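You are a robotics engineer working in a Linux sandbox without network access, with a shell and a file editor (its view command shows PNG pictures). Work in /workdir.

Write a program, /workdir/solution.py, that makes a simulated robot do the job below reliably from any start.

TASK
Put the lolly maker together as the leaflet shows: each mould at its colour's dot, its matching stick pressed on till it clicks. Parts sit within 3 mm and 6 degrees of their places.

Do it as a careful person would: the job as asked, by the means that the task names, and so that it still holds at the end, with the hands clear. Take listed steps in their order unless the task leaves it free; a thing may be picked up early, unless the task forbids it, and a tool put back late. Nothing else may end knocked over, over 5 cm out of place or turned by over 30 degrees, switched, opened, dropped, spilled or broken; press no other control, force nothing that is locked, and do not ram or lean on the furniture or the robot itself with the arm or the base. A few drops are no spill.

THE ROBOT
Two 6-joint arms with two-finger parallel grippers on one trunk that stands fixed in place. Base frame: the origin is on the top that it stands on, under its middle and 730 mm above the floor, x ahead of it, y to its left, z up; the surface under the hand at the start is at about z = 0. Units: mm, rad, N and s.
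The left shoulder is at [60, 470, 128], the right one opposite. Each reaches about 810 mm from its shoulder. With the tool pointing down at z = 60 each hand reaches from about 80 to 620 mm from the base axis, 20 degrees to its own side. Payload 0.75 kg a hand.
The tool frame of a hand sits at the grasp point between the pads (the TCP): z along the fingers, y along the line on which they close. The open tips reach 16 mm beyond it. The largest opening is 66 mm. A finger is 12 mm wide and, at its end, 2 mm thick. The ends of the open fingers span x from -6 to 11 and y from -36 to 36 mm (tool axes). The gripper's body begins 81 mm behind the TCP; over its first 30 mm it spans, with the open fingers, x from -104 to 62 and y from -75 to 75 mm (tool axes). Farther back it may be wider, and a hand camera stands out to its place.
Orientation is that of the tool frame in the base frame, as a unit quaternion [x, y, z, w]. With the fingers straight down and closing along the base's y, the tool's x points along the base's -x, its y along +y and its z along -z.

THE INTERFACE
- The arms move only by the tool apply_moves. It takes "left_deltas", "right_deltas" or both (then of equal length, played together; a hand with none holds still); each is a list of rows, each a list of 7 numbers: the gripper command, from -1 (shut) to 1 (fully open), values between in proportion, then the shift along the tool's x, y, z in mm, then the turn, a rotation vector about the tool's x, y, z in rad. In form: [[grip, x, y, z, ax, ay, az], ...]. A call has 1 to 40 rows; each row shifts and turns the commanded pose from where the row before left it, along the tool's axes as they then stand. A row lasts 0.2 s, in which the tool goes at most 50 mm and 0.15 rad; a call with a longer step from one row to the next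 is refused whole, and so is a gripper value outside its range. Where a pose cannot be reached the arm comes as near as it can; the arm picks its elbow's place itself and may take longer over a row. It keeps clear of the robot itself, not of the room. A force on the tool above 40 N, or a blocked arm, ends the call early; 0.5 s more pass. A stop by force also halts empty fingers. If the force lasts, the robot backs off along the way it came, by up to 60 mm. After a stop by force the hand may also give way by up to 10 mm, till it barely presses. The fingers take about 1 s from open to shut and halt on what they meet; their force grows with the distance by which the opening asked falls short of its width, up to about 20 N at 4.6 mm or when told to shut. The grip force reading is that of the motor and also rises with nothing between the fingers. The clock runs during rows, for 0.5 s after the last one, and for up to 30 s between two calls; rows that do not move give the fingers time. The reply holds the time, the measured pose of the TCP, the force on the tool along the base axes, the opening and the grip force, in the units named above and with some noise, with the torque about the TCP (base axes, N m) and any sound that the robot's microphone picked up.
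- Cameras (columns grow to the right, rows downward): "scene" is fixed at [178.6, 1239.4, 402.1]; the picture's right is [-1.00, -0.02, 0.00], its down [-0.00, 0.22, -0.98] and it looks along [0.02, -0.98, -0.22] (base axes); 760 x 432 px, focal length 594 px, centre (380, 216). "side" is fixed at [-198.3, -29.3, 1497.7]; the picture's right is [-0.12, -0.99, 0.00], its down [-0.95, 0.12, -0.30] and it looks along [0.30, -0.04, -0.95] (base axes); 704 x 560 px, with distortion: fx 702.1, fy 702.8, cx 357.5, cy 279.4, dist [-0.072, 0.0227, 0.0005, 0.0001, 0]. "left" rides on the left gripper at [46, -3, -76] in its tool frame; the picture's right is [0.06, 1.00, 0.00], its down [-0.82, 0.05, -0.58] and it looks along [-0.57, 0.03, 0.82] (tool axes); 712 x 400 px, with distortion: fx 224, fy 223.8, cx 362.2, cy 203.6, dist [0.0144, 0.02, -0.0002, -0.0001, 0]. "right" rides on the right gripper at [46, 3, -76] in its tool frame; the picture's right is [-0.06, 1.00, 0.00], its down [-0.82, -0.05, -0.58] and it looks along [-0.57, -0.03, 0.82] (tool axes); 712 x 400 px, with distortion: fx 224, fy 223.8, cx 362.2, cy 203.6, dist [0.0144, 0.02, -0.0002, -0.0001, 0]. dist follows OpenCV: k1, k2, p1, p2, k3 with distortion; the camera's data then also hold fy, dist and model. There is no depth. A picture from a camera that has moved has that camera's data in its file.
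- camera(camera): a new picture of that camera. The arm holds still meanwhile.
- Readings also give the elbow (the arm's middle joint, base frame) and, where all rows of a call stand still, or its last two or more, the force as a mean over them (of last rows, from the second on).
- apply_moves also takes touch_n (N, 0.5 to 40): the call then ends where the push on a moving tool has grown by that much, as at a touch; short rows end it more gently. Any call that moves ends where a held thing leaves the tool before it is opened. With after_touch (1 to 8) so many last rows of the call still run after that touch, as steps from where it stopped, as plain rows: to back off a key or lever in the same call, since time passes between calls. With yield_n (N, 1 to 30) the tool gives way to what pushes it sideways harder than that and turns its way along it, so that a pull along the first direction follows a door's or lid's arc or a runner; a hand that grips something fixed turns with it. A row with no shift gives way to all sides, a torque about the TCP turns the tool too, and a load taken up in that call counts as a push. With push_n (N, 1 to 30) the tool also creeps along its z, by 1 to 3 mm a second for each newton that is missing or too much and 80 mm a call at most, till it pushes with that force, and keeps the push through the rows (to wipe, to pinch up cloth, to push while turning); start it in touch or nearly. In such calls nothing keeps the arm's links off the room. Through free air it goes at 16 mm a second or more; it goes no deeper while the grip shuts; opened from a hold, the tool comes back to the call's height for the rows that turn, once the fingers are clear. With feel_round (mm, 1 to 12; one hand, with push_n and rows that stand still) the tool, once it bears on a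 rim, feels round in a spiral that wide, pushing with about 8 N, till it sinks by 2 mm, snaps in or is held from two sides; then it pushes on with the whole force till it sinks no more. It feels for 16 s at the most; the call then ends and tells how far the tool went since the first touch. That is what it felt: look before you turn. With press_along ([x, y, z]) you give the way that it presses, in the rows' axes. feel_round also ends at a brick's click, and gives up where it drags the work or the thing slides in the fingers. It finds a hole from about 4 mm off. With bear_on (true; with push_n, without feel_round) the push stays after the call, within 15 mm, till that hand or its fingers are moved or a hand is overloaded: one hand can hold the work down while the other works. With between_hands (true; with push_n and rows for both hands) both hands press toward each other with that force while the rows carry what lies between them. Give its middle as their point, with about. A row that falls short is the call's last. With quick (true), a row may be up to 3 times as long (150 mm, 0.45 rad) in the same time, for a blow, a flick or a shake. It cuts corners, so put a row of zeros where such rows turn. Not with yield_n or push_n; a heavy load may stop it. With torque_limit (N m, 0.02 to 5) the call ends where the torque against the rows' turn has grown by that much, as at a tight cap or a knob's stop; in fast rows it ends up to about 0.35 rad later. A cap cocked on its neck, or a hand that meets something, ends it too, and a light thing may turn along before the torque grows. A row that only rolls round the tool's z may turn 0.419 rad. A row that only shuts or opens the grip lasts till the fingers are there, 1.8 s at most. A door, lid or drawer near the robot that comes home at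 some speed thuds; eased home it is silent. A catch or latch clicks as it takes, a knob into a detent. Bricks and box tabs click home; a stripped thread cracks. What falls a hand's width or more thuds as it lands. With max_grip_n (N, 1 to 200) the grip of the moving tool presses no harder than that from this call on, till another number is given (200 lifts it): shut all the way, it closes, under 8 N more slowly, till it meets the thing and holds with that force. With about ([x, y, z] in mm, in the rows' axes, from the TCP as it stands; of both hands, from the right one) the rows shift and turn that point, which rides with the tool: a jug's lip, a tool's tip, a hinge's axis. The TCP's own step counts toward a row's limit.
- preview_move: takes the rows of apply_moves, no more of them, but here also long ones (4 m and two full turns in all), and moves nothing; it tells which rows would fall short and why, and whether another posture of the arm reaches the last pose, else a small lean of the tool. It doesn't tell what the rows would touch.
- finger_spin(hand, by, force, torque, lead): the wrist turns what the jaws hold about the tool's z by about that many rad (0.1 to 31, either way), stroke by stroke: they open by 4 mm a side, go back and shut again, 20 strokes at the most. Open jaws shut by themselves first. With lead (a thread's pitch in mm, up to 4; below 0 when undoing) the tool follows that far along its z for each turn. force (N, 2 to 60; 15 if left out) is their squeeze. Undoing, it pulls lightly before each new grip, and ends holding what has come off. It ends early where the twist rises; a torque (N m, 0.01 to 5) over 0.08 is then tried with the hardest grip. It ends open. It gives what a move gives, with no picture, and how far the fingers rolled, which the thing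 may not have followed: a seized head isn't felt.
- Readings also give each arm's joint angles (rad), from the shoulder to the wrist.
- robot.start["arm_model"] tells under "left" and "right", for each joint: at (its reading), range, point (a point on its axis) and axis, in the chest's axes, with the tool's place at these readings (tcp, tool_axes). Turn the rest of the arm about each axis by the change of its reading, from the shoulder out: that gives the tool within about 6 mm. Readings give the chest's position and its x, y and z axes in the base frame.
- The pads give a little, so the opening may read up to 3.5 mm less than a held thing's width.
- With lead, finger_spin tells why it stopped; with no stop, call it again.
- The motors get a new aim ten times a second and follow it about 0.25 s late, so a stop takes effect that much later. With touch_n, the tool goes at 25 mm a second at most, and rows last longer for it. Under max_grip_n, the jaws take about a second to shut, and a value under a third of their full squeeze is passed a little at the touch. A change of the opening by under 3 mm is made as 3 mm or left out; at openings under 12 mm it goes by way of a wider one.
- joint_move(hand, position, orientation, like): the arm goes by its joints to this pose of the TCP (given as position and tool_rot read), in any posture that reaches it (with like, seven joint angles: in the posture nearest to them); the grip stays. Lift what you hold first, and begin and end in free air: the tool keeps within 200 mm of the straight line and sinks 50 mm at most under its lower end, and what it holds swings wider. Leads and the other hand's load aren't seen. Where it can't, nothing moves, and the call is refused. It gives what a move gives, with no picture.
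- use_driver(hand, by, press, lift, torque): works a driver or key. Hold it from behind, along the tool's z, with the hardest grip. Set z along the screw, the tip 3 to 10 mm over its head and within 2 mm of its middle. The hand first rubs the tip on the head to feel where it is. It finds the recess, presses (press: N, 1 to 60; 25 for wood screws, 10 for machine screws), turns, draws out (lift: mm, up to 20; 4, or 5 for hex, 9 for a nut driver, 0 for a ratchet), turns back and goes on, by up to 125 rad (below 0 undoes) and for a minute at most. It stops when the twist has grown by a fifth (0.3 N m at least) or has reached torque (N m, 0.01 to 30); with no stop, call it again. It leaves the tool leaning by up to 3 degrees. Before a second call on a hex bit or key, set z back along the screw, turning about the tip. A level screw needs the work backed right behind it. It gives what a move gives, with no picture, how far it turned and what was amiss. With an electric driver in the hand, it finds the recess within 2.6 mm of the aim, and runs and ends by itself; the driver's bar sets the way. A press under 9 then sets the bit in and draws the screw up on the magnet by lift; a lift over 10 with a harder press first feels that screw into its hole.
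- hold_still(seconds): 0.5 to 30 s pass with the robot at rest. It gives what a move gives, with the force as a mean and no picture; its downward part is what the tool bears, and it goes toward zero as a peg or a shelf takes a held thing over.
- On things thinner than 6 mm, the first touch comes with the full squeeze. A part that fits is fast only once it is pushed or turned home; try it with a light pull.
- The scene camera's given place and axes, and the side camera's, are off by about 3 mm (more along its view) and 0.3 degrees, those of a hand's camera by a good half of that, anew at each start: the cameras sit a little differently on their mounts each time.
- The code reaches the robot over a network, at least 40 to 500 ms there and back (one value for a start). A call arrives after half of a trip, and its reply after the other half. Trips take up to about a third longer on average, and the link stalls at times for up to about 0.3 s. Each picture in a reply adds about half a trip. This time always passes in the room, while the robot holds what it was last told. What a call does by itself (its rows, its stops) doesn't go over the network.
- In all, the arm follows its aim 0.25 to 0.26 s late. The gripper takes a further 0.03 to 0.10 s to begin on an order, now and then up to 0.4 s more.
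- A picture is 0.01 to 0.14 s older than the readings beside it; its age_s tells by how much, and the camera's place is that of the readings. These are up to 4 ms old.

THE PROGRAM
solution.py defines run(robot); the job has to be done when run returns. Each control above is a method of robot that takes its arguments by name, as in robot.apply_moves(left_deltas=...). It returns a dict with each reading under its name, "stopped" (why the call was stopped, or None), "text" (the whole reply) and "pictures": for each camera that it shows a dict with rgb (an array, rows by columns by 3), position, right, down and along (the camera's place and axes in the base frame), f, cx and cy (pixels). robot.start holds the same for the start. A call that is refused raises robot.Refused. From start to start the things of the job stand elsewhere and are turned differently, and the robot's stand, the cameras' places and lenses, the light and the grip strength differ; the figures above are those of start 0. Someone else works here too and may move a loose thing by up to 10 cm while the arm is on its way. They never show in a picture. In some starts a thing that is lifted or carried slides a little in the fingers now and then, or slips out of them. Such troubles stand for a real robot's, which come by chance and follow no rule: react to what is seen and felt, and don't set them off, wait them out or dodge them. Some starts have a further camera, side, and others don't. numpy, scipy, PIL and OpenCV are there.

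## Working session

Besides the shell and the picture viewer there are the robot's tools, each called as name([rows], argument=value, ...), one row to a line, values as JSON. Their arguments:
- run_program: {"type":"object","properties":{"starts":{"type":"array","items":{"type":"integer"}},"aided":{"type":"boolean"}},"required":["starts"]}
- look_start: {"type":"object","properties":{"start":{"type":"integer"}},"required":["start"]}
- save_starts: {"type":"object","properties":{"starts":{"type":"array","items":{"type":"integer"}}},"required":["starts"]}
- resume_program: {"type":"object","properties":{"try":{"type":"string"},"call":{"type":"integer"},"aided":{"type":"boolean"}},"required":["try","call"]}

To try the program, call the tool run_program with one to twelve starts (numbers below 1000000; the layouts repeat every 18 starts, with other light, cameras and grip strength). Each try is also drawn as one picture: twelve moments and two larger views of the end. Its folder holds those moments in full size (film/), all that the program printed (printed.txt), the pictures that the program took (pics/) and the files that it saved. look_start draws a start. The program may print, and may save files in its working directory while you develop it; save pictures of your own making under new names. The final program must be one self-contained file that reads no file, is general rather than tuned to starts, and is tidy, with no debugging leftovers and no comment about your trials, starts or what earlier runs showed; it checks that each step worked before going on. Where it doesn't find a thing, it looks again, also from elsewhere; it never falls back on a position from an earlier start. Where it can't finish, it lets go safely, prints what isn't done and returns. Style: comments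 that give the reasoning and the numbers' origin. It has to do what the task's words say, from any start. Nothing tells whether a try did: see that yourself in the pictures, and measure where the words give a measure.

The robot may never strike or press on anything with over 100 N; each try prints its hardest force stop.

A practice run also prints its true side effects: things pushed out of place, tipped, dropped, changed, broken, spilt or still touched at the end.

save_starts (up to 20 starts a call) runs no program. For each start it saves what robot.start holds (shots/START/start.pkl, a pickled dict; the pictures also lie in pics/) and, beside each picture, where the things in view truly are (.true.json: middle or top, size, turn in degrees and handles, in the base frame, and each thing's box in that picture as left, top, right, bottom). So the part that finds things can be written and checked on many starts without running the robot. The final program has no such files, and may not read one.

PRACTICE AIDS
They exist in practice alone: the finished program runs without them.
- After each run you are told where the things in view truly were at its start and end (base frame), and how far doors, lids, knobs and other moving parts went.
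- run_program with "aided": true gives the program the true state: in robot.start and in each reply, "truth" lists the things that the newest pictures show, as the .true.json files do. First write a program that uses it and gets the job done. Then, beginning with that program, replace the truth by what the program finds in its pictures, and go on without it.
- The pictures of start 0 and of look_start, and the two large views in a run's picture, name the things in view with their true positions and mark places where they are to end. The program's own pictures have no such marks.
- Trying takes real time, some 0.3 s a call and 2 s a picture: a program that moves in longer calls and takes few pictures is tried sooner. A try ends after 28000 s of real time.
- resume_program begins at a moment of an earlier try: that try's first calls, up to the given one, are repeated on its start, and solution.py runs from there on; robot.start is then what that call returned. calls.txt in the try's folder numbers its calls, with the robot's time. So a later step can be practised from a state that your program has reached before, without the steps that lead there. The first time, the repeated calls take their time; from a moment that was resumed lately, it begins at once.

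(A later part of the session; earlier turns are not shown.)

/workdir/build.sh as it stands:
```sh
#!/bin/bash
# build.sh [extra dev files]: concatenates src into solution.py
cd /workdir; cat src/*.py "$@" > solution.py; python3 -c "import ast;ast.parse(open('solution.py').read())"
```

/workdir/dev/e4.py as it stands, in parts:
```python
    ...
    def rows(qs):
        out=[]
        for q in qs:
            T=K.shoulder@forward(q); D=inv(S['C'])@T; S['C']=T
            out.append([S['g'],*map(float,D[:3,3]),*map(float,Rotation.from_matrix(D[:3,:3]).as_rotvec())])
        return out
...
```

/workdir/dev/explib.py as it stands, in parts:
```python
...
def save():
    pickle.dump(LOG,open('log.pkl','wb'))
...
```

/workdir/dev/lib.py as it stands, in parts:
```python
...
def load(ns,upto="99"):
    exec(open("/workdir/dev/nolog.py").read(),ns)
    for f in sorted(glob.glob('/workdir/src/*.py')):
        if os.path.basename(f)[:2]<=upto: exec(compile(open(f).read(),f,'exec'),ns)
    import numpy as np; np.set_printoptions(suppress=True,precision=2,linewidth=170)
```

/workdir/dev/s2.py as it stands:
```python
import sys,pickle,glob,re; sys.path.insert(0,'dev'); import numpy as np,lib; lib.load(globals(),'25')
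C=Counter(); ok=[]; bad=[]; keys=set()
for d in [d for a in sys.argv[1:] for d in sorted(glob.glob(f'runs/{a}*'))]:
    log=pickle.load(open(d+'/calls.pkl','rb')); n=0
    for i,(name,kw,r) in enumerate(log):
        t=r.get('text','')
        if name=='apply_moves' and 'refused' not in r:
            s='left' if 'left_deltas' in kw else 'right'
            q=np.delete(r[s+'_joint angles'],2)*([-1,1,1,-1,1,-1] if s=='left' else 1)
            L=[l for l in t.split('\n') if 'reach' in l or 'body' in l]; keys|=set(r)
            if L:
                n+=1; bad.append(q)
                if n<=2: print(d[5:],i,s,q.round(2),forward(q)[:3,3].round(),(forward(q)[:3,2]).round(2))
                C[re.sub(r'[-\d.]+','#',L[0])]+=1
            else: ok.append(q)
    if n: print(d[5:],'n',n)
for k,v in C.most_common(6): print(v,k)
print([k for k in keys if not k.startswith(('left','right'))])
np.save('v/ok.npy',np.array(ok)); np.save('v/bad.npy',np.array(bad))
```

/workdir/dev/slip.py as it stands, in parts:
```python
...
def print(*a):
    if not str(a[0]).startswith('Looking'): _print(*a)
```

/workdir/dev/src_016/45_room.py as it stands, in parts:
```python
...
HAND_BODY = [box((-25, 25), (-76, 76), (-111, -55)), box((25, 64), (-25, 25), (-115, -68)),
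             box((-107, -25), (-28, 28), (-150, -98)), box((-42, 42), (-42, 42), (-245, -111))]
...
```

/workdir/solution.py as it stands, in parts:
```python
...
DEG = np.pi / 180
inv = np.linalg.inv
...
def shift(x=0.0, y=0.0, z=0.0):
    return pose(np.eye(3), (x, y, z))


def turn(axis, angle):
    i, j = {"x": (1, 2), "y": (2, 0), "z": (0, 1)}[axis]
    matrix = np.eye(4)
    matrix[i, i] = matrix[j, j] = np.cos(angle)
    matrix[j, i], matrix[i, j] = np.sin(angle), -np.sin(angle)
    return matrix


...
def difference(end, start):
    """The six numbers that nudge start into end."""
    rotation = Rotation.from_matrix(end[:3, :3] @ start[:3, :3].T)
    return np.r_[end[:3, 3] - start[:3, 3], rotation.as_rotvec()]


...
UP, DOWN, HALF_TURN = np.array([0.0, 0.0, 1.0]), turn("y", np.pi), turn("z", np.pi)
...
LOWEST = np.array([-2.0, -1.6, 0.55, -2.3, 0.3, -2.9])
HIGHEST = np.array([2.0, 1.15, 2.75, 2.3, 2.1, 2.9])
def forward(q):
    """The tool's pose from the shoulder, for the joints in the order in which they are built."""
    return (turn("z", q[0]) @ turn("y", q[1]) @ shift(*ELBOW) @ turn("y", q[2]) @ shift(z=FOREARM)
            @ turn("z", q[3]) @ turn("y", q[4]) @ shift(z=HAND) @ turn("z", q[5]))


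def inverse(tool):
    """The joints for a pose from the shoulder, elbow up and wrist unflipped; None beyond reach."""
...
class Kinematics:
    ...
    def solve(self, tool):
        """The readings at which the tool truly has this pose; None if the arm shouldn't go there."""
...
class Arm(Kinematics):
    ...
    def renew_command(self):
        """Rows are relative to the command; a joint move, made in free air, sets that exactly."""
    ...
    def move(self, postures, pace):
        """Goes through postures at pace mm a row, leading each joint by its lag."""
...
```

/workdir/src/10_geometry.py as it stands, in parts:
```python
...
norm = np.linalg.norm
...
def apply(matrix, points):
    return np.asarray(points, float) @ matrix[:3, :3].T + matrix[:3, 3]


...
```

run_program(starts=[29,30,31,32,33,34,35,36,37,38], aided=true)

```text
start 29: the program ran to its end; ended at 1189 s after 932 calls; force stops 0; side effects: none; picture: runs/018_start29/film.png
truly, at the start (base frame, mm): lolly maker base middle [280.0, -100.0, 32.0], turned -90.0 degrees; lolly frame middle [404.0, 87.0, 19.0], turned -93.0 degrees; red lolly mould middle [311.0, 178.0, 46.0], turned -90.0 degrees; orange lolly mould middle [148.0, 323.0, 41.0], turned 48.0 degrees; yellow lolly mould middle [159.0, 160.0, 41.0], turned 162.0 degrees; green lolly mould middle [302.0, 247.0, 46.0], turned 34.0 degrees; purple lolly mould middle [238.0, 222.0, 46.0], turned -107.0 degrees; red lolly stick middle [230.0, -420.0, 25.0], turned 41.0 degrees; orange lolly stick middle [230.0, -603.0, 25.0], turned 134.0 degrees; yellow lolly stick middle [420.0, -388.0, 25.0], turned 100.0 degrees; green lolly stick middle [282.0, -326.0, 24.0], turned 29.0 degrees; purple lolly stick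 middle [315.0, -503.0, 25.0], turned 90.0 degrees; lolly maker parts tray middle [336.0, 233.0, 5.0], turned -90.0 degrees; lolly maker leaflet middle [603.0, -91.0, 133.0], turned -89.0 degrees; lolly maker fittings tray middle [333.0, -454.0, 36.0], turned -89.0 degrees
truly, at the end (base frame, mm): lolly maker base middle [280.0, -100.0, 32.0], turned -90.0 degrees; lolly frame middle [280.0, -100.0, 52.0], turned 90.0 degrees; red lolly mould middle [281.0, -12.0, 57.0], turned 90.0 degrees; orange lolly mould middle [280.0, -56.0, 57.0], turned -93.0 degrees; yellow lolly mould middle [281.0, -100.0, 57.0], turned 94.0 degrees; green lolly mould middle [281.0, -143.0, 57.0], turned 91.0 degrees; purple lolly mould middle [280.0, -187.0, 57.0], turned -90.0 degrees; red lolly stick middle [281.0, -12.0, 88.0], turned 90.0 degrees; orange lolly stick middle [280.0, -56.0, 88.0], turned 91.0 degrees; yellow lolly stick middle [281.0, -100.0, 88.0], turned -90.0 degrees; green lolly stick middle [281.0, -143.0, 88.0], turned -90.0 degrees; purple lolly stick middle [280.0, -187.0, 88.0], turned -89.0 degrees; lolly maker fittings tray middle [333.0, -454.0, 36.0], turned -89.0 degrees; lolly maker parts tray middle [336.0, 233.0, 5.0], turned -90.0 degrees
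Looking again, as stopped in row 9 (left hand): the held thing left the tool; the commanded pose is now the measured one.
Looking again, as stopped in row 6 (right hand): the held thing left the tool; the commanded pose is now the measured one.
The lolly maker is put together.
calls 933 cpu 89

start 30: the program ran to its end; ended at 1019 s after 782 calls; force stops 0; side effects: none; picture: runs/018_start30/film.png
truly, at the start (base frame, mm): lolly maker base middle [280.0, -100.0, 32.0], turned -90.0 degrees; lolly frame middle [411.0, 310.0, 19.0], turned -75.0 degrees; red lolly mould middle [325.0, 126.0, 46.0], turned 125.0 degrees; orange lolly mould middle [211.0, 300.0, 46.0], turned -82.0 degrees; yellow lolly mould middle [152.0, 129.0, 41.0], turned -3.0 degrees; green lolly mould middle [305.0, 270.0, 46.0], turned -90.0 degrees; purple lolly mould middle [262.0, 166.0, 46.0], turned 87.0 degrees; red lolly stick middle [249.0, -461.0, 25.0], turned 108.0 degrees; orange lolly stick middle [274.0, -571.0, 22.0], turned 143.0 degrees; yellow lolly stick middle [419.0, -383.0, 25.0], turned 47.0 degrees; green lolly stick middle [218.0, -325.0, 25.0], turned -102.0 degrees; purple lolly stick middle [430.0, -513.0, 24.0], turned 28.0 degrees; lolly maker parts tray middle [330.0, 215.0, 5.0], turned -90.0 degrees; lolly maker leaflet middle [600.0, -130.0, 133.0], turned -88.0 degrees; lolly maker fittings tray middle [323.0, -438.0, 36.0], turned -93.0 degrees
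truly, at the end (base frame, mm): lolly maker base middle [280.0, -100.0, 32.0], turned -90.0 degrees; lolly frame middle [280.0, -100.0, 52.0], turned -90.0 degrees; red lolly mould middle [280.0, -12.0, 57.0], turned -91.0 degrees; orange lolly mould middle [280.0, -55.0, 57.0], turned 91.0 degrees; yellow lolly mould middle [280.0, -100.0, 57.0], turned -90.0 degrees; green lolly mould middle [281.0, -144.0, 57.0], turned -89.0 degrees; purple lolly mould middle [279.0, -187.0, 57.0], turned 90.0 degrees; red lolly stick middle [280.0, -12.0, 88.0], turned 91.0 degrees; orange lolly stick middle [279.0, -55.0, 88.0], turned -89.0 degrees; yellow lolly stick middle [279.0, -100.0, 89.0], turned -89.0 degrees; green lolly stick middle [281.0, -144.0, 88.0], turned -90.0 degrees; purple lolly stick middle [279.0, -187.0, 88.0], turned -90.0 degrees; lolly maker fittings tray middle [323.0, -438.0, 36.0], turned -93.0 degrees; lolly maker parts tray middle [330.0, 215.0, 5.0], turned -90.0 degrees
The lolly maker is put together.
calls 783 cpu 76

start 31: the program ran to its end; ended at 1176 s after 843 calls; force stops 0; side effects: none; picture: runs/018_start31/film.png
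truly, at the start (base frame, mm): lolly maker base middle [283.0, -149.0, 32.0], turned -91.0 degrees; lolly frame middle [494.0, 234.0, 19.0], turned 12.0 degrees; red lolly mould middle [318.0, 167.0, 46.0], turned -90.0 degrees; orange lolly mould middle [245.0, 300.0, 46.0], turned -178.0 degrees; yellow lolly mould middle [247.0, 87.0, 46.0], turned 151.0 degrees; green lolly mould middle [317.0, 277.0, 46.0], turned -90.0 degrees; purple lolly mould middle [233.0, 236.0, 46.0], turned -55.0 degrees; red lolly stick middle [264.0, -436.0, 22.0], turned -16.0 degrees; orange lolly stick middle [237.0, -548.0, 25.0], turned -127.0 degrees; yellow lolly stick middle [421.0, -407.0, 25.0], turned -105.0 degrees; green lolly stick middle [213.0, -339.0, 25.0], turned -50.0 degrees; purple lolly stick middle [343.0, -503.0, 25.0], turned -170.0 degrees; lolly maker parts tray middle [343.0, 222.0, 5.0], turned -90.0 degrees; lolly maker leaflet middle [610.0, -89.0, 133.0], turned -92.0 degrees; lolly maker fittings tray middle [330.0, -465.0, 36.0], turned -91.0 degrees
truly, at the end (base frame, mm): lolly maker base middle [283.0, -149.0, 32.0], turned -91.0 degrees; lolly frame middle [284.0, -149.0, 52.0], turned -91.0 degrees; red lolly mould middle [285.0, -61.0, 57.0], turned 90.0 degrees; orange lolly mould middle [284.0, -105.0, 57.0], turned -91.0 degrees; yellow lolly mould middle [284.0, -149.0, 57.0], turned 90.0 degrees; green lolly mould middle [283.0, -193.0, 57.0], turned -91.0 degrees; purple lolly mould middle [283.0, -237.0, 57.0], turned -89.0 degrees; red lolly stick middle [285.0, -61.0, 88.0], turned 90.0 degrees; orange lolly stick middle [284.0, -105.0, 88.0], turned -90.0 degrees; yellow lolly stick middle [283.0, -149.0, 88.0], turned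 -90.0 degrees; green lolly stick middle [283.0, -193.0, 88.0], turned -90.0 degrees; purple lolly stick middle [284.0, -237.0, 88.0], turned -90.0 degrees; lolly maker fittings tray middle [327.0, -463.0, 36.0], turned -91.0 degrees; lolly maker parts tray middle [343.0, 222.0, 5.0], turned -90.0 degrees
Looking again, as stopped in row 9 (right hand): the held thing left the tool; the commanded pose is now the measured one.
The lolly maker is put together.
calls 844 cpu 89

start 32: the program ran to its end; ended at 1292 s after 768 calls; force stops 0; side effects: none; picture: runs/018_start32/film.png
truly, at the start (base frame, mm): lolly maker base middle [280.0, -100.0, 32.0], turned -90.0 degrees; lolly frame middle [469.0, 243.0, 19.0], turned -48.0 degrees; red lolly mould middle [305.0, 160.0, 46.0], turned -90.0 degrees; orange lolly mould middle [213.0, 325.0, 46.0], turned 4.0 degrees; yellow lolly mould middle [288.0, 84.0, 46.0], turned 144.0 degrees; green lolly mould middle [305.0, 270.0, 46.0], turned -90.0 degrees; purple lolly mould middle [157.0, 187.0, 41.0], turned 78.0 degrees; red lolly stick middle [209.0, -437.0, 24.0], turned -137.0 degrees; orange lolly stick middle [214.0, -610.0, 20.0], turned -25.0 degrees; yellow lolly stick middle [327.0, -402.0, 25.0], turned 159.0 degrees; green lolly stick middle [142.0, -314.0, 20.0], turned 120.0 degrees; purple lolly stick middle [300.0, -507.0, 25.0], turned 82.0 degrees; lolly maker parts tray middle [330.0, 215.0, 5.0], turned -90.0 degrees; lolly maker leaflet middle [595.0, -100.0, 133.0], turned -90.0 degrees; lolly maker fittings tray middle [309.0, -431.0, 36.0], turned -89.0 degrees
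truly, at the end (base frame, mm): lolly maker base middle [280.0, -100.0, 32.0], turned -90.0 degrees; lolly frame middle [280.0, -100.0, 52.0], turned 90.0 degrees; red lolly mould middle [280.0, -12.0, 57.0], turned 89.0 degrees; orange lolly mould middle [280.0, -56.0, 57.0], turned 90.0 degrees; yellow lolly mould middle [280.0, -99.0, 57.0], turned 90.0 degrees; green lolly mould middle [279.0, -143.0, 57.0], turned -90.0 degrees; purple lolly mould middle [280.0, -187.0, 57.0], turned 89.0 degrees; red lolly stick middle [281.0, -12.0, 88.0], turned 90.0 degrees; orange lolly stick middle [279.0, -56.0, 88.0], turned -90.0 degrees; yellow lolly stick middle [279.0, -99.0, 88.0], turned -91.0 degrees; green lolly stick middle [279.0, -143.0, 89.0], turned -89.0 degrees; purple lolly stick middle [279.0, -187.0, 88.0], turned -90.0 degrees; lolly maker fittings tray middle [309.0, -430.0, 36.0], turned -89.0 degrees; lolly maker parts tray middle [330.0, 215.0, 5.0], turned -90.0 degrees
The lolly maker is put together.
calls 769 cpu 66

start 33: the program ran to its end; ended at 1277 s after 888 calls; force stops 0; side effects: none; picture: runs/018_start33/film.png
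truly, at the start (base frame, mm): lolly maker base middle [280.0, -100.0, 32.0], turned -90.0 degrees; lolly frame middle [440.0, 163.0, 19.0], turned -97.0 degrees; red lolly mould middle [340.0, 157.0, 46.0], turned -152.0 degrees; orange lolly mould middle [267.0, 315.0, 46.0], turned -105.0 degrees; yellow lolly mould middle [150.0, 125.0, 41.0], turned -63.0 degrees; green lolly mould middle [333.0, 276.0, 46.0], turned -63.0 degrees; purple lolly mould middle [206.0, 232.0, 46.0], turned 21.0 degrees; red lolly stick middle [226.0, -448.0, 25.0], turned -29.0 degrees; orange lolly stick middle [213.0, -534.0, 25.0], turned -73.0 degrees; yellow lolly stick middle [379.0, -304.0, 26.0], turned 75.0 degrees; green lolly stick middle [162.0, -272.0, 20.0], turned -86.0 degrees; purple lolly stick middle [316.0, -469.0, 25.0], turned -145.0 degrees; lolly maker parts tray middle [330.0, 215.0, 5.0], turned -90.0 degrees; lolly maker leaflet middle [604.0, -96.0, 133.0], turned -89.0 degrees
truly, at the end (base frame, mm): lolly maker base middle [280.0, -100.0, 32.0], turned -90.0 degrees; lolly frame middle [280.0, -100.0, 52.0], turned -90.0 degrees; red lolly mould middle [280.0, -11.0, 57.0], turned -91.0 degrees; orange lolly mould middle [279.0, -55.0, 57.0], turned -90.0 degrees; yellow lolly mould middle [280.0, -99.0, 57.0], turned -90.0 degrees; green lolly mould middle [279.0, -144.0, 57.0], turned -90.0 degrees; purple lolly mould middle [281.0, -188.0, 57.0], turned 90.0 degrees; red lolly stick middle [280.0, -11.0, 88.0], turned 90.0 degrees; orange lolly stick middle [278.0, -55.0, 88.0], turned -90.0 degrees; yellow lolly stick middle [280.0, -99.0, 89.0], turned -89.0 degrees; green lolly stick middle [280.0, -144.0, 89.0], turned -90.0 degrees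; purple lolly stick middle [281.0, -188.0, 88.0], turned -90.0 degrees; lolly maker fittings tray middle [308.0, -443.0, 36.0], turned -95.0 degrees; lolly maker parts tray middle [330.0, 215.0, 5.0], turned -90.0 degrees
Looking again, as stopped in row 10 (left hand): the held thing left the tool; the commanded pose is now the measured one.
The lolly maker is put together.
calls 889 cpu 81

start 34: the program ran to its end; ended at 1217 s after 890 calls; force stops 0; side effects: none; picture: runs/018_start34/film.png
truly, at the start (base frame, mm): lolly maker base middle [285.0, -103.0, 32.0], turned -90.0 degrees; lolly frame middle [475.0, 285.0, 16.0], turned 104.0 degrees; red lolly mould middle [327.0, 148.0, 46.0], turned 135.0 degrees; orange lolly mould middle [220.0, 331.0, 46.0], turned -80.0 degrees; yellow lolly mould middle [242.0, 124.0, 46.0], turned -54.0 degrees; green lolly mould middle [324.0, 304.0, 46.0], turned 174.0 degrees; purple lolly mould middle [146.0, 253.0, 41.0], turned -124.0 degrees; red lolly stick middle [237.0, -428.0, 25.0], turned -71.0 degrees; orange lolly stick middle [273.0, -509.0, 22.0], turned -126.0 degrees; yellow lolly stick middle [396.0, -396.0, 25.0], turned -141.0 degrees; green lolly stick middle [217.0, -365.0, 25.0], turned 147.0 degrees; purple lolly stick middle [418.0, -475.0, 25.0], turned -140.0 degrees; lolly maker parts tray middle [330.0, 215.0, 5.0], turned -90.0 degrees; lolly maker leaflet middle [609.0, -109.0, 133.0], turned -91.0 degrees; lolly maker fittings tray middle [316.0, -437.0, 36.0], turned -82.0 degrees
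truly, at the end (base frame, mm): lolly maker base middle [285.0, -103.0, 32.0], turned -90.0 degrees; lolly frame middle [285.0, -102.0, 52.0], turned -90.0 degrees; red lolly mould middle [286.0, -15.0, 57.0], turned 90.0 degrees; orange lolly mould middle [285.0, -58.0, 57.0], turned 89.0 degrees; yellow lolly mould middle [285.0, -102.0, 57.0], turned -89.0 degrees; green lolly mould middle [285.0, -147.0, 57.0], turned 91.0 degrees; purple lolly mould middle [285.0, -191.0, 57.0], turned 89.0 degrees; red lolly stick middle [286.0, -15.0, 88.0], turned 91.0 degrees; orange lolly stick middle [284.0, -58.0, 88.0], turned -90.0 degrees; yellow lolly stick middle [284.0, -102.0, 88.0], turned -89.0 degrees; green lolly stick middle [217.0, -365.0, 25.0], turned 147.0 degrees; purple lolly stick middle [418.0, -475.0, 25.0], turned -140.0 degrees; lolly maker fittings tray middle [316.0, -437.0, 36.0], turned -82.0 degrees; lolly maker parts tray middle [330.0, 215.0, 5.0], turned -90.0 degrees
Looking again, as the arm is in its own way.
Looking again, as the arm is in its own way.
Looking again, as the arm is in its own way.
Looking again, as the arm is in its own way.
ntimeError: too many setbacks

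calls 891 cpu 98

start 35: the program ran to its end; ended at 1303 s after 908 calls; force stops 0; side effects: none; picture: runs/018_start35/film.png
truly, at the start (base frame, mm): lolly maker base middle [280.0, -100.0, 32.0], turned -90.0 degrees; lolly frame middle [409.0, 281.0, 19.0], turned -99.0 degrees; red lolly mould middle [314.0, 164.0, 46.0], turned -89.0 degrees; orange lolly mould middle [260.0, 328.0, 46.0], turned -89.0 degrees; yellow lolly mould middle [245.0, 112.0, 46.0], turned 87.0 degrees; green lolly mould middle [312.0, 274.0, 46.0], turned -89.0 degrees; purple lolly mould middle [238.0, 180.0, 46.0], turned -163.0 degrees; red lolly stick middle [212.0, -405.0, 25.0], turned -56.0 degrees; orange lolly stick middle [246.0, -574.0, 27.0], turned 99.0 degrees; yellow lolly stick middle [354.0, -379.0, 25.0], turned 151.0 degrees; green lolly stick middle [243.0, -335.0, 25.0], turned -52.0 degrees; purple lolly stick middle [391.0, -501.0, 25.0], turned 2.0 degrees; lolly maker parts tray middle [338.0, 219.0, 5.0], turned -89.0 degrees; lolly maker leaflet middle [596.0, -101.0, 133.0], turned -89.0 degrees; lolly maker fittings tray middle [331.0, -419.0, 36.0], turned -90.0 degrees
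truly, at the end (base frame, mm): lolly maker base middle [280.0, -100.0, 32.0], turned -90.0 degrees; lolly frame middle [280.0, -100.0, 52.0], turned -90.0 degrees; red lolly mould middle [279.0, -12.0, 57.0], turned 90.0 degrees; orange lolly mould middle [279.0, -56.0, 57.0], turned -88.0 degrees; yellow lolly mould middle [279.0, -99.0, 57.0], turned 89.0 degrees; green lolly mould middle [279.0, -144.0, 57.0], turned -90.0 degrees; purple lolly mould middle [280.0, -188.0, 57.0], turned -90.0 degrees; red lolly stick middle [280.0, -12.0, 89.0], turned 90.0 degrees; orange lolly stick middle [280.0, -56.0, 89.0], turned -91.0 degrees; yellow lolly stick middle [279.0, -99.0, 89.0], turned -90.0 degrees; green lolly stick middle [280.0, -144.0, 88.0], turned -89.0 degrees; purple lolly stick middle [281.0, -188.0, 89.0], turned -90.0 degrees; lolly maker fittings tray middle [331.0, -419.0, 36.0], turned -91.0 degrees; lolly maker parts tray middle [338.0, 219.0, 5.0], turned -89.0 degrees
Looking again, as the green stick doesn't sit in the fingers as it did.
Looking again, as the green stick didn't come down to the table.
The lolly maker is put together.
calls 909 cpu 81

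start 36: the program ran to its end; ended at 1008 s after 728 calls; force stops 0; side effects: none; picture: runs/018_start36/film.png
truly, at the start (base frame, mm): lolly maker base middle [280.0, -100.0, 32.0], turned -90.0 degrees; lolly frame middle [408.0, 254.0, 21.0], turned -89.0 degrees; red lolly mould middle [318.0, 241.0, 46.0], turned -90.0 degrees; orange lolly mould middle [224.0, 384.0, 46.0], turned -171.0 degrees; yellow lolly mould middle [243.0, 122.0, 46.0], turned 89.0 degrees; green lolly mould middle [302.0, 307.0, 46.0], turned -89.0 degrees; purple lolly mould middle [215.0, 261.0, 46.0], turned 34.0 degrees; red lolly stick middle [203.0, -434.0, 25.0], turned 104.0 degrees; orange lolly stick middle [247.0, -600.0, 20.0], turned -134.0 degrees; yellow lolly stick middle [403.0, -400.0, 25.0], turned -121.0 degrees; green lolly stick middle [212.0, -344.0, 25.0], turned 99.0 degrees; purple lolly stick middle [360.0, -477.0, 68.0], turned -89.0 degrees; lolly maker parts tray middle [328.0, 252.0, 5.0], turned -89.0 degrees; lolly maker leaflet middle [608.0, -100.0, 133.0], turned -91.0 degrees; lolly maker fittings tray middle [315.0, -427.0, 36.0], turned -89.0 degrees
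truly, at the end (base frame, mm): lolly maker base middle [280.0, -100.0, 32.0], turned -90.0 degrees; lolly frame middle [281.0, -100.0, 52.0], turned -90.0 degrees; red lolly mould middle [281.0, -11.0, 57.0], turned 88.0 degrees; orange lolly mould middle [280.0, -55.0, 57.0], turned -90.0 degrees; yellow lolly mould middle [280.0, -100.0, 57.0], turned 90.0 degrees; green lolly mould middle [281.0, -143.0, 57.0], turned -91.0 degrees; purple lolly mould middle [280.0, -188.0, 57.0], turned 90.0 degrees; red lolly stick middle [281.0, -11.0, 88.0], turned 90.0 degrees; orange lolly stick middle [280.0, -55.0, 89.0], turned -89.0 degrees; yellow lolly stick middle [281.0, -100.0, 88.0], turned -90.0 degrees; green lolly stick middle [282.0, -143.0, 89.0], turned -90.0 degrees; purple lolly stick middle [281.0, -188.0, 88.0], turned -89.0 degrees; lolly maker fittings tray middle [315.0, -427.0, 36.0], turned -89.0 degrees; lolly maker parts tray middle [328.0, 252.0, 5.0], turned -89.0 degrees
The lolly maker is put together.
calls 729 cpu 63

start 37: the program ran to its end; ended at 1149 s after 843 calls; force stops 0; side effects: none; picture: runs/018_start37/film.png
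truly, at the start (base frame, mm): lolly maker base middle [322.0, -98.0, 32.0], turned -91.0 degrees; lolly frame middle [410.0, 215.0, 21.0], turned -90.0 degrees; red lolly mould middle [305.0, 160.0, 46.0], turned -90.0 degrees; orange lolly mould middle [215.0, 289.0, 46.0], turned -126.0 degrees; yellow lolly mould middle [171.0, 114.0, 41.0], turned 141.0 degrees; green lolly mould middle [305.0, 270.0, 46.0], turned -90.0 degrees; purple lolly mould middle [153.0, 206.0, 41.0], turned -39.0 degrees; red lolly stick middle [239.0, -409.0, 25.0], turned -67.0 degrees; orange lolly stick middle [290.0, -594.0, 20.0], turned -109.0 degrees; yellow lolly stick middle [354.0, -391.0, 25.0], turned -88.0 degrees; green lolly stick middle [272.0, -287.0, 24.0], turned 156.0 degrees; purple lolly stick middle [435.0, -495.0, 25.0], turned 160.0 degrees; lolly maker parts tray middle [330.0, 215.0, 5.0], turned -90.0 degrees; lolly maker leaflet middle [593.0, -75.0, 133.0], turned -88.0 degrees; lolly maker fittings tray middle [328.0, -422.0, 36.0], turned -91.0 degrees
truly, at the end (base frame, mm): lolly maker base middle [322.0, -98.0, 32.0], turned -91.0 degrees; lolly frame middle [322.0, -97.0, 52.0], turned -91.0 degrees; red lolly mould middle [322.0, -10.0, 57.0], turned 89.0 degrees; orange lolly mould middle [323.0, -54.0, 57.0], turned 92.0 degrees; yellow lolly mould middle [322.0, -97.0, 57.0], turned 89.0 degrees; green lolly mould middle [321.0, -141.0, 57.0], turned 91.0 degrees; purple lolly mould middle [321.0, -184.0, 57.0], turned -91.0 degrees; red lolly stick middle [322.0, -10.0, 89.0], turned 89.0 degrees; orange lolly stick middle [324.0, -53.0, 88.0], turned -86.0 degrees; yellow lolly stick middle [321.0, -97.0, 88.0], turned -90.0 degrees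; green lolly stick middle [321.0, -141.0, 88.0], turned -89.0 degrees; purple lolly stick middle [321.0, -184.0, 88.0], turned -91.0 degrees; lolly maker fittings tray middle [328.0, -422.0, 36.0], turned -91.0 degrees; lolly maker parts tray middle [330.0, 215.0, 5.0], turned -90.0 degrees
Looking again, as the purple stick doesn't sit in the fingers as it did.
Looking again, as the purple stick didn't come down to the table.
The lolly maker is put together.
calls 844 cpu 80

start 38: the program ran to its end; ended at 1068 s after 776 calls; force stops 0; side effects: none; picture: runs/018_start38/film.png
truly, at the start (base frame, mm): lolly maker base middle [265.0, -101.0, 32.0], turned -88.0 degrees; lolly frame middle [490.0, 198.0, 19.0], turned -164.0 degrees; red lolly mould middle [305.0, 194.0, 46.0], turned 176.0 degrees; orange lolly mould middle [166.0, 330.0, 41.0], turned 116.0 degrees; yellow lolly mould middle [245.0, 144.0, 46.0], turned 37.0 degrees; green lolly mould middle [346.0, 294.0, 46.0], turned -81.0 degrees; purple lolly mould middle [209.0, 223.0, 46.0], turned 171.0 degrees; red lolly stick middle [276.0, -461.0, 68.0], turned -92.0 degrees; orange lolly stick middle [216.0, -603.0, 26.0], turned -109.0 degrees; yellow lolly stick middle [405.0, -408.0, 25.0], turned -125.0 degrees; green lolly stick middle [254.0, -374.0, 25.0], turned 145.0 degrees; purple lolly stick middle [405.0, -492.0, 25.0], turned -96.0 degrees; lolly maker parts tray middle [330.0, 215.0, 5.0], turned -90.0 degrees; lolly maker leaflet middle [608.0, -136.0, 133.0], turned -92.0 degrees; lolly maker fittings tray middle [321.0, -462.0, 36.0], turned -92.0 degrees
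truly, at the end (base frame, mm): lolly maker base middle [265.0, -101.0, 32.0], turned -88.0 degrees; lolly frame middle [264.0, -101.0, 52.0], turned -88.0 degrees; red lolly mould middle [261.0, -14.0, 57.0], turned 92.0 degrees; orange lolly mould middle [263.0, -57.0, 57.0], turned -90.0 degrees; yellow lolly mould middle [263.0, -101.0, 57.0], turned -87.0 degrees; green lolly mould middle [264.0, -145.0, 57.0], turned 92.0 degrees; purple lolly mould middle [267.0, -189.0, 57.0], turned -87.0 degrees; red lolly stick middle [261.0, -14.0, 88.0], turned -87.0 degrees; orange lolly stick middle [263.0, -57.0, 89.0], turned -87.0 degrees; yellow lolly stick middle [264.0, -101.0, 88.0], turned 93.0 degrees; green lolly stick middle [265.0, -145.0, 88.0], turned -88.0 degrees; purple lolly stick middle [267.0, -189.0, 88.0], turned -88.0 degrees; lolly maker fittings tray middle [321.0, -462.0, 36.0], turned -92.0 degrees; lolly maker parts tray middle [330.0, 215.0, 5.0], turned -90.0 degrees
Looking again, as the fingers didn't close on the yellow stick as meant.
The lolly maker is put together.
calls 777 cpu 73
```

```bash
cd /workdir; python3 dev/sum.py 018 | cut -c1-700; python3 dev/s2.py 018 | cut -c1-250
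```

```text
018_start29 933  f:Lx0@ !!111 stopped in row 9 (left hand): the held thing left the tool; the commanded p!! f:Lx0@>Rx0 !!206 stopped in row 6 (right hand): the held thing left the tool; the commanded !! f:Rx0 rm:Lx0 om:Ly30 ym:Ly30 gm:Ly30 pm:Ry45 rs:Rby90@>Ly70>Rx0 os:Rby105@>Rby120@>Ly70>Rx0 ys:Ry63>Rx0 gs:Ry70>Rx0 ps:Rby105@>Ry63>Rx0 
   => snaps 5 worst 1.4/4  Counter({'thud': 1}) The lolly maker is put together.
018_start30 783  f:Lx0@>Rx0 rm:Lx0 om:Ly15 ym:Ly30 gm:Ly30 pm:Ry45 rs:Rby135@>Ly77>Rx0 os:Rby105@>Ry63>Rx0 ys:Ry70>Rx0 gs:Rby120@>Ry77>Rx0 ps:Ry70>Rx0 
   => snaps 5 worst 1.4/1   The lolly maker is put together.
018_start31 844  f:Lx0@>Rx0 rm:Ly15 om:Ly30 ym:Ly45 gm:Lx0@>Ry0 pm:Lx0@>Ry0 rs:Rby75@>Ly70>Rx0 os:Ry63>Rx0 ys:Ry70>Rx0 gs:Rby135@>Ry70>Rx0 ps:Rby90@ !!686 stopped in row 9 (right hand): the held thing left the tool; the commanded !! ps:Ry70>Rx0 
   => snaps 5 worst 2.5/2 ['purple stick 2.5/1']  The lolly maker is put together.
018_start32 769  f:Lx0@>Rx0 rm:Lx0 om:Ly15 ym:Ly30 gm:Lx0@>Ry0 pm:Ry30 rs:Rby105@>Ly70>Rx0 os:Ry63>Rx0 ys:Rby135@>Ry63>Rx0 gs:Ry70>Rx0 ps:Rby90@>Ry63>Rx0 
   => snaps 5 worst 1.7/2   The lolly maker is put together.
018_start33 889  f:Lx0@ !!111 stopped in row 10 (left hand): the held thing left the tool; the commanded !! f:Lx0@>Rx0 rm:Lx0 om:Ly15 ym:Ry30 gm:Ly30 pm:Lx0@>Ry0 rs:Rby90@>Ly70>Rx0 os:Ry63>Rx0 ys:Ry70>Rx0 gs:Rby105@>Ry70>Rx0 ps:Rby120@>Ry77>Rx0 
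   => snaps 5 worst 2.2/2   The lolly maker is put together.
018_start34 891  cal18[0.8 1.1 1.4] f:Lx0@>Rx0 rm:Lx0 om:Ly15 ym:Ry45 gm:Ly30 pm:Lx0@>Ry0 rs:Rby105@>Ly70>Rx0 os:Rby105@>Ry63>Rx0 ys:Rby120@>Ry63>Rx0 gs:Ry63 !!644 the arm is in its own way!! gs:Ry63 !!706 the arm is in its own way!! gs:Ry57 gs:Ry57 gs:Ry63 
   => snaps 3 worst 319.9/118 ['green stick 236.9/118', 'purple stick 319.9/116']  
018_start35 909  f:Lx0@>Rx0 rm:Lx0 om:Ly15 ym:Ry30 gm:Ly30 pm:Lx0@>Ry0 rs:Rby75@>Ly70>Rx0 os:Rby135@>Ry63>Rx0 ys:Ry105@>Ry63>Rx0 gs:Rby120@ !!656 the green stick doesn't sit in the fingers as it did!! !!663 the green stick didn't come down to the table!! gs:Rby135@>Ry77>Rx0 ps:Ry70>Rx0 
   => snaps 5 worst 1.7/3   The lolly maker is put together.
018_start36 729  f:Lx0@>Rx0 rm:Lx0 om:Ly15 ym:Ry30 gm:Ly30 pm:Lx0@>Ry0 rs:Rby135@>Ly70>Rx0 os:Ry63>Rx0 ys:Rby135@>Ry63>Rx0 gs:Ry77>Rx0 ps:Rx0 
   => snaps 5 worst 2.4/2   The lolly maker is put together.
018_start37 844  f:Lx0@>Rx0 rm:Lx0 om:Ly15 ym:Ly30 gm:Lx0@>Ry0 pm:Lx0@>Ry0 rs:Rby135@>Ly70>Rx15 os:Ry63>Rx0 ys:Ry105@>Ry63>Rx0 gs:Ry63>Rx0 ps:Rby105@ !!680 the purple stick doesn't sit in the fingers as it did!! !!690 the purple stick didn't come down to the table!! ps:Ry90>Rx0 
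   => snaps 5 worst 2.1/5 ['orange stick 1.6/5']  The lolly maker is put together.
018_start38 777  f:Lx0@>Rx0 rm:Lx0 om:Ly15 ym:Ly30 gm:Ly30 pm:Lx0@>Ry0 rs:Rx0 os:Ry57>Rx0 ys:Rby105@ !!476 the fingers didn't close on the yellow stick as meant!! ys:Rby135@>Ry63>Rx0 gs:Ry63>Rx0 ps:Ry63>Rx0 
   => snaps 5 worst 2.5/2 ['green mould 2.5/0']  The lolly maker is put together.
018_start34 641 right [ 1.53 -0.03  2.62 -0.75  1.17 -0.57] [130. 131. -91.] [ 0.61 -0.39 -0.69]
018_start34 703 right [ 1.52 -0.02  2.61 -0.75  1.17 -0.58] [132. 131. -91.] [ 0.61 -0.4  -0.69]
018_start34 n 5
5 right hand out of reach, approached as far as the arm can: row # (row #: the arm would meet the robot's body; short by # mm and # rad)
['truth', 'time', 'text', 'stopped in row 9 (left hand)', 'stopped in row 6 (right hand)', 'stopped in row 10 (left hand)', 'stopped', 'chest position', 'stopped in row 9 (right hand)', 'pictures', 'heard', 'chest axes']
```

```bash
cd /workdir && cat > dev/selfcol.py <<'EOF'

import pickle
def LOG(*a): pass
def run(robot):
    rng=np.random.default_rng(0); out=[]
    for side,N in (('right',700),('left',250)):
        arm=Arm(robot,side); arm.renew_command()
        q0=arm.solve(shift(300,470*arm.sign,200)@DOWN); arm.move([q0],35); arm.command_known=False; arm.renew_command(); q0=arm.command
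        n=0
        while n<N:
            r=rng.uniform(120,270); a=rng.uniform(-1.9,1.9); z=rng.uniform(15,60) if rng.random()<.7 else rng.uniform(60,200)
            T=shift(60+r*np.cos(a),470*arm.sign+r*np.sin(a),z)@turn('z',rng.uniform(0,6.3))@turn('y',rng.uniform(0,60)*DEG)@turn('z',rng.uniform(0,6.3))@DOWN
            q=inverse(inv(arm.shoulder)@T)
            if q is None or not np.all((LOWEST<q)&(q<HIGHEST)) or q[2]<2.3: continue
            up=inverse(inv(arm.shoulder)@shift(60*np.cos(a),60*np.sin(a),60)@T)
            if up is None or not np.all((LOWEST<up)&(up<HIGHEST)): continue
            qs=list(np.linspace(q0,up,25)[1:])+list(np.linspace(up,q,17)[1:]); rows=[]; c=q0
            for x in qs: rows.append([1,*difference(inv(forward(c))@forward(x),np.eye(4)).tolist()]); c=x
            try: rep=robot.preview_move(**{side+'_deltas':rows})
            except robot.Refused as e: rep={'text':'REF '+str(e)}
            out.append((side,np.array(qs),rep['text'])); n+=1
    pickle.dump(out,open('selfcol.pkl','wb')); print(Counter('body' in o[2] for o in out))
from collections import Counter
EOF
cat src/10* src/20* src/25* src/30* src/40* dev/selfcol.py > solution.py
```

```text
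(no output)
```

run_program(starts=[0], aided=true)

```text
start 0: the program ran to its end; ended at 179 s after 956 calls; force stops 0; side effects: none; picture: runs/019_start0/film.png
truly, at the start (base frame, mm): lolly maker base middle [280.0, -100.0, 32.0], turned -90.0 degrees; lolly frame middle [408.0, 254.0, 21.0], turned -89.0 degrees; red lolly mould middle [318.0, 241.0, 46.0], turned -90.0 degrees; orange lolly mould middle [224.0, 384.0, 46.0], turned -171.0 degrees; yellow lolly mould middle [243.0, 122.0, 46.0], turned 89.0 degrees; green lolly mould middle [302.0, 307.0, 46.0], turned -89.0 degrees; purple lolly mould middle [215.0, 261.0, 46.0], turned 34.0 degrees; red lolly stick middle [203.0, -434.0, 25.0], turned 104.0 degrees; orange lolly stick middle [247.0, -600.0, 20.0], turned -134.0 degrees; yellow lolly stick middle [403.0, -400.0, 25.0], turned -121.0 degrees; green lolly stick middle [212.0, -344.0, 25.0], turned 99.0 degrees; purple lolly stick middle [360.0, -477.0, 68.0], turned -89.0 degrees; lolly maker parts tray middle [328.0, 252.0, 5.0], turned -89.0 degrees; lolly maker leaflet middle [608.0, -100.0, 133.0], turned -91.0 degrees; lolly maker fittings tray middle [315.0, -427.0, 36.0], turned -89.0 degrees
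truly, at the end (base frame, mm): lolly maker base middle [280.0, -100.0, 32.0], turned -90.0 degrees; lolly frame middle [408.0, 254.0, 21.0], turned -89.0 degrees; red lolly mould middle [318.0, 241.0, 46.0], turned -90.0 degrees; orange lolly mould middle [224.0, 384.0, 46.0], turned -171.0 degrees; yellow lolly mould middle [243.0, 122.0, 46.0], turned 89.0 degrees; green lolly mould middle [302.0, 307.0, 46.0], turned -89.0 degrees; purple lolly mould middle [215.0, 261.0, 46.0], turned 34.0 degrees; red lolly stick middle [203.0, -434.0, 25.0], turned 104.0 degrees; orange lolly stick middle [247.0, -600.0, 20.0], turned -134.0 degrees; yellow lolly stick middle [403.0, -400.0, 25.0], turned -121.0 degrees; green lolly stick middle [212.0, -344.0, 25.0], turned 99.0 degrees; purple lolly stick middle [360.0, -477.0, 68.0], turned -89.0 degrees; lolly maker fittings tray middle [315.0, -427.0, 36.0], turned -89.0 degrees; lolly maker parts tray middle [328.0, 252.0, 5.0], turned -89.0 degrees
Counter({False: 801, True: 149})
```

```bash
cd /workdir && ./build.sh dev/rec.py; cat > dev/s6.py <<'EOF'
import sys,pickle,re; sys.path.insert(0,'dev'); import numpy as np,lib; lib.load(globals(),'45')
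out=pickle.load(open('runs/019_start0/selfcol.pkl','rb'))
C=Counter(re.sub(r'[-\d.]+','#',o[2])[:260] for o in out)
for k,v in C.most_common(4): print(v,repr(k))
print([o[2] for o in out if 'body' in o[2]][0][:600])
ok=[];bad=[]
for side,qs,t in out:
    m=re.search(r'rows? (\d+)',t)
    if 'body' in t and m:
        k=int(m.group(1))-1; bad.append(qs[k]); ok+=list(qs[max(k-3,0):k])
    elif not m: ok+=[qs[-1]]
np.save('v/ok2.npy',np.array(ok)); np.save('v/bad2.npy',np.array(bad)); print(len(ok),len(bad),np.percentile(np.array(bad)[:,2],[0,5,25,50,100]))
EOF
python3 dev/s6.py
```

```text
801 'every row is in reach'
30 "right hand would fall short: row # (row #: the arm would meet the robot's body; short by # mm and # rad; no clear posture reaches the last pose from here; it does with the tool turned by [#, #, #] rad about the base axes)"
13 "right hand would fall short: row #, #, #, # (row #: the arm would meet the robot's body; short by # mm and # rad; no clear posture reaches the last pose from here)"
8 "right hand would fall short: row #, # (row #: the arm would meet the robot's body; short by # mm and # rad; no clear posture reaches the last pose from here; it does with the tool turned by [#, #, #] rad about the base axes)"
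right hand would fall short: row 32, 33, 34, 35, 36, 37, 38, 39, 40 (row 32: the arm would meet the robot's body; short by 3.0 mm and 0.0 rad; no clear posture reaches the last pose from here)
1248 149 [2.25 2.35 2.52 2.61 2.73]
```

```bash
cd /workdir && cat > dev/s7.py <<'EOF'
import sys,pickle,re; sys.path.insert(0,'dev'); import numpy as np,lib; lib.load(globals(),'45')
from scipy.optimize import minimize
ok=np.vstack([np.load('v/ok2.npy'),(lambda a:a[a[:,2]>2.45][::3])(np.load('v/ok.npy'))]); bad=np.vstack([np.load('v/bad2.npy'),np.load('v/bad.npy')[:1]])
TO=np.array([forward(q) for q in ok]); TB=np.array([forward(q) for q in bad])
def rmin(T,pts): 
    P=np.einsum('nij,kj->nki',T[:,:3,:3],np.array(pts,float))+T[:,None,:3,3]; return np.hypot(P[...,0],P[...,1]).min(1)
def score(fo,fb):
    th=np.sort(fb); e=[(np.sum(fo<=t)+np.sum(fb>t),t) for t in th]; b=min(e); return b[0],round(b[1],1),'cover all: lose',int(np.sum(fo<=th[-1])),round(th[-1],1)
print(len(ok),len(bad))
print('elbow',score(-ok[:,2],-bad[:,2]))
for name,pts in [('tcp',[(0,0,0)]),('z-60',[(0,0,-60)]),('z-100',[(0,0,-100)]),('z-140',[(0,0,-140)]),('wrist',[(0,0,-200)]),('rail',[(0,76,-80),(0,-76,-80)]),('cam',[(60,0,-90)]),('brk',[(-104,0,-125)]),('body',np.vstack(HAND_BODY))]:
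    print(name,score(rmin(TO,pts),rmin(TB,pts)))
# where is the turret axis, in the tool frame, for bad poses
L=[]
for T,q in zip(TB,bad):
    ax=apply(inv(T),[(0,0,z) for z in range(-128,60,4)]); c=ax[np.argmin(norm(ax-[0,0,-100],axis=1))]
    L.append(np.r_[c,norm(c-[0,0,-100]),q[1:5]*100,T[2,3]+128])
L=np.array(L); print(L[np.argsort(-L[:,3])][::7].round().astype(int))
EOF
python3 dev/s7.py
```

```text
1333 150
elbow (np.int64(158), np.float64(-2.7), 'cover all: lose', 1320, np.float64(-2.3))
tcp (np.int64(152), np.float64(120.9), 'cover all: lose', 1073, np.float64(230.5))
z-60 (np.int64(154), np.float64(112.3), 'cover all: lose', 965, np.float64(214.3))
z-100 (np.int64(157), np.float64(109.7), 'cover all: lose', 1070, np.float64(229.2))
z-140 (np.int64(169), np.float64(116.2), 'cover all: lose', 1270, np.float64(262.3))
wrist (np.int64(177), np.float64(121.2), 'cover all: lose', 1323, np.float64(311.9))
rail (np.int64(151), np.float64(38.9), 'cover all: lose', 1152, np.float64(201.3))
cam (np.int64(155), np.float64(66.3), 'cover all: lose', 1222, np.float64(268.0))
brk (np.int64(151), np.float64(48.8), 'cover all: lose', 1157, np.float64(299.5))
body (np.int64(157), np.float64(19.1), 'cover all: lose', 1173, np.float64(160.0))
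[[   7  128   90  229   28  225   10  159   43]
 [ -89 -132   37  210   16  237  -38  152   53]
 [  -4 -174    6  204    3  243   21  129   33]
 [ 110  121    0  192   -5  247   10  127   37]
 [ 143  -78   -5  188  -14  244   18  141   68]
 [ 101  154  -98  184    0  264  -92  124   54]
 [ -33  174  -65  181  -31  255   21  114   55]
 [ -48  172  -92  178  -29  265    2   83   21]
 [ -15  175  -82  177  -25  261   57  115   55]
 [-118 -118  -48  175  -32  252  -22  127   69]
 [ 151   79  -86  171    7  267   86  117   29]
 [ 133  102  -68  171   -5  263  -75  135   64]
 [-166    5 -127  168  -29  273   86  103   52]
 [  38 -162 -102  166  -39  268   27   88   34]
 [-111 -120 -109  164  -47  268  -13   88   45]
 [-109  120 -109  163  -44  271   -7   82   33]
 [  -6  159  -98  159  -47  264   43  112   69]
 [-136  -25  -28  156   -7  261   40  127   35]
 [ 107 -101  -66  151  -43  262  -12  118   57]
 [ 110  -94  -81  146  -55  259   30  130   91]
 [ 119   73 -101  139  -60  269   18  108   63]
 [-121  -41  -94  128  -63  271   21  113   62]]
```

```bash
cd /workdir && cat > dev/s8.py <<'EOF'
import sys,pickle,re; sys.path.insert(0,'dev'); import numpy as np,lib; lib.load(globals(),'45')
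ok=np.vstack([np.load('v/ok2.npy'),(lambda a:a[a[:,2]>2.45][::3])(np.load('v/ok.npy'))]); bad=np.vstack([np.load('v/bad2.npy'),np.load('v/bad.npy')[:1]])
ims=[]
for f,sc in ((lambda q:(q[2]*500-1100,(2.2-q[4])*250),1),(lambda q:(q[2]*500-1100,(0.7-q[1])*300),1),(lambda q:(np.hypot(*forward(q)[:2,3])*2-200,(80-forward(q)[2,3])*2.3),1),(lambda q:(forward(q)[0,3]+80,250-forward(q)[1,3]),1)):
    im=np.full((500,370,3),255,np.uint8)
    for Q,c in((ok,(0,160,0)),(bad,(0,0,255))):
        for q in Q: cv2.circle(im,tuple(int(v) for v in f(q)),2,c,-1)
    im[:,-1]=0; ims.append(im)
cv2.imwrite('v/t.png',np.hstack(ims))
EOF
python3 dev/s8.py
```

```text
(no output)
```

View /workdir/v/t.png

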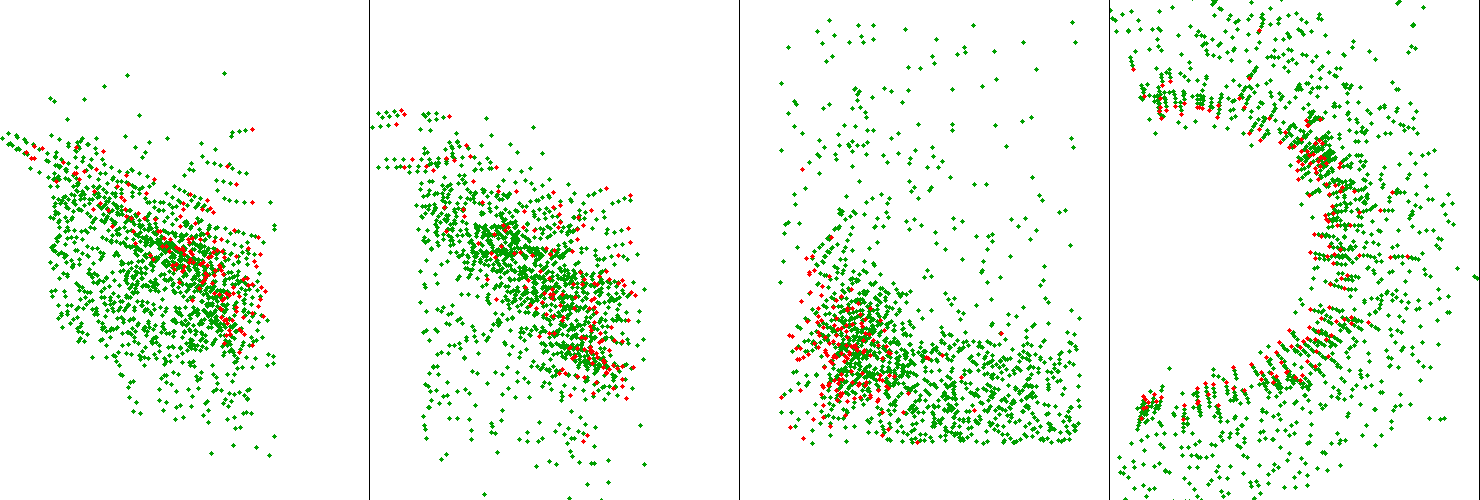

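```bash
cd /workdir && cat > dev/s9.py <<'EOF'
import sys,pickle,re; sys.path.insert(0,'dev'); import numpy as np,lib; lib.load(globals(),'45')
ok=np.vstack([np.load('v/ok2.npy'),(lambda a:a[a[:,2]>2.45][::3])(np.load('v/ok.npy'))]); bad=np.vstack([np.load('v/bad2.npy'),np.load('v/bad.npy')[::8]])
TO=np.array([forward(q) for q in ok]); TB=np.array([forward(q) for q in bad])
def world(T,pts): return np.einsum('nij,kj->nki',T[:,:3,:3],np.array(pts,float))+T[:,None,:3,3]
def dist(T,x,mode):
    zc,zlo,xo,w=x[:4]
    pts=[(xo,0,z) for z in np.linspace(x[4],x[5],8)]; off=np.linspace(0,x[6],8)
    P=world(T,pts); d=np.hypot(np.maximum(np.hypot(P[...,0]-zlo,P[...,1])-w,0),np.maximum(P[...,2]-zc,0))+w-off
    return d.min(1)
for init in ([-60,0,0,50,0,-110,30],[-100,0,0,100,0,-60,30],[0,0,0,0,-20,-150,0]):
    f=lambda x:np.r_[dist(TB,x,0)-x[7],np.minimum(dist(TO,x,0)-x[7],0)]
    s=least_squares(f,np.r_[init,150.],loss='soft_l1',f_scale=3); x=s.x; b=dist(TB,x,0); o=dist(TO,x,0)
    print(x.round(),'bad',np.percentile(b,[0,10,50,90,97,100]).round(),'ok',np.percentile(o,[0,1,10,50]).round())
x=np.array([-60,0,0,0,0,0,0])
for z in (0,-30,-45,-60,-80):
  for h in (-128,-100,-70):
    f=lambda T:norm(world(T,[(0,0,z)])[:,0]-[0,0,h],axis=1)
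    print(z,h,np.percentile(f(TB),[0,10,50,90,97,100]).round(),np.percentile(f(TO),[0,1,10,50]).round())
EOF
python3 dev/s9.py
```

```text
[ -55.   -4.   -3.   72.    2. -131.   51.  139.] bad [113. 131. 145. 155. 157. 173.] ok [117. 126. 144. 167.]
[ -69.   -4.   -3.   29.    3. -126.   52.  139.] bad [114. 131. 145. 154. 158. 173.] ok [116. 126. 144. 167.]
[ -70.   -4.   -3.   24.    3. -127.   52.  139.] bad [114. 131. 145. 155. 158. 173.] ok [116. 126. 144. 168.]
0 -128 [126. 145. 164. 183. 201. 239.] [124. 140. 161. 195.]
0 -100 [121. 140. 155. 175. 195. 233.] [121. 134. 154. 188.]
0 -70 [123. 138. 153. 175. 194. 231.] [123. 132. 150. 185.]
-30 -128 [139. 165. 180. 191. 199. 236.] [142. 155. 178. 206.]
-30 -100 [132. 154. 169. 179. 190. 228.] [134. 146. 167. 195.]
-30 -70 [129. 145. 162. 173. 186. 222.] [133. 139. 159. 188.]
-45 -128 [147. 174. 189. 199. 205. 235.] [150. 164. 187. 213.]
-45 -100 [138. 160. 176. 186. 194. 226.] [141. 153. 175. 201.]
-45 -70 [132. 149. 167. 179. 185. 220.] [137. 145. 165. 191.]
-60 -128 [156. 183. 196. 209. 216. 236.] [159. 173. 196. 221.]
-60 -100 [145. 167. 183. 196. 202. 226.] [149. 160. 182. 208.]
-60 -70 [137. 156. 172. 188. 195. 218.] [141. 151. 171. 198.]
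-80 -128 [170. 195. 208. 226. 234. 240.] [172. 186. 207. 233.]
-80 -100 [156. 177. 193. 210. 220. 227.] [161. 171. 192. 218.]
-80 -70 [145. 165. 181. 201. 212. 218.] [150. 160. 180. 206.]
```

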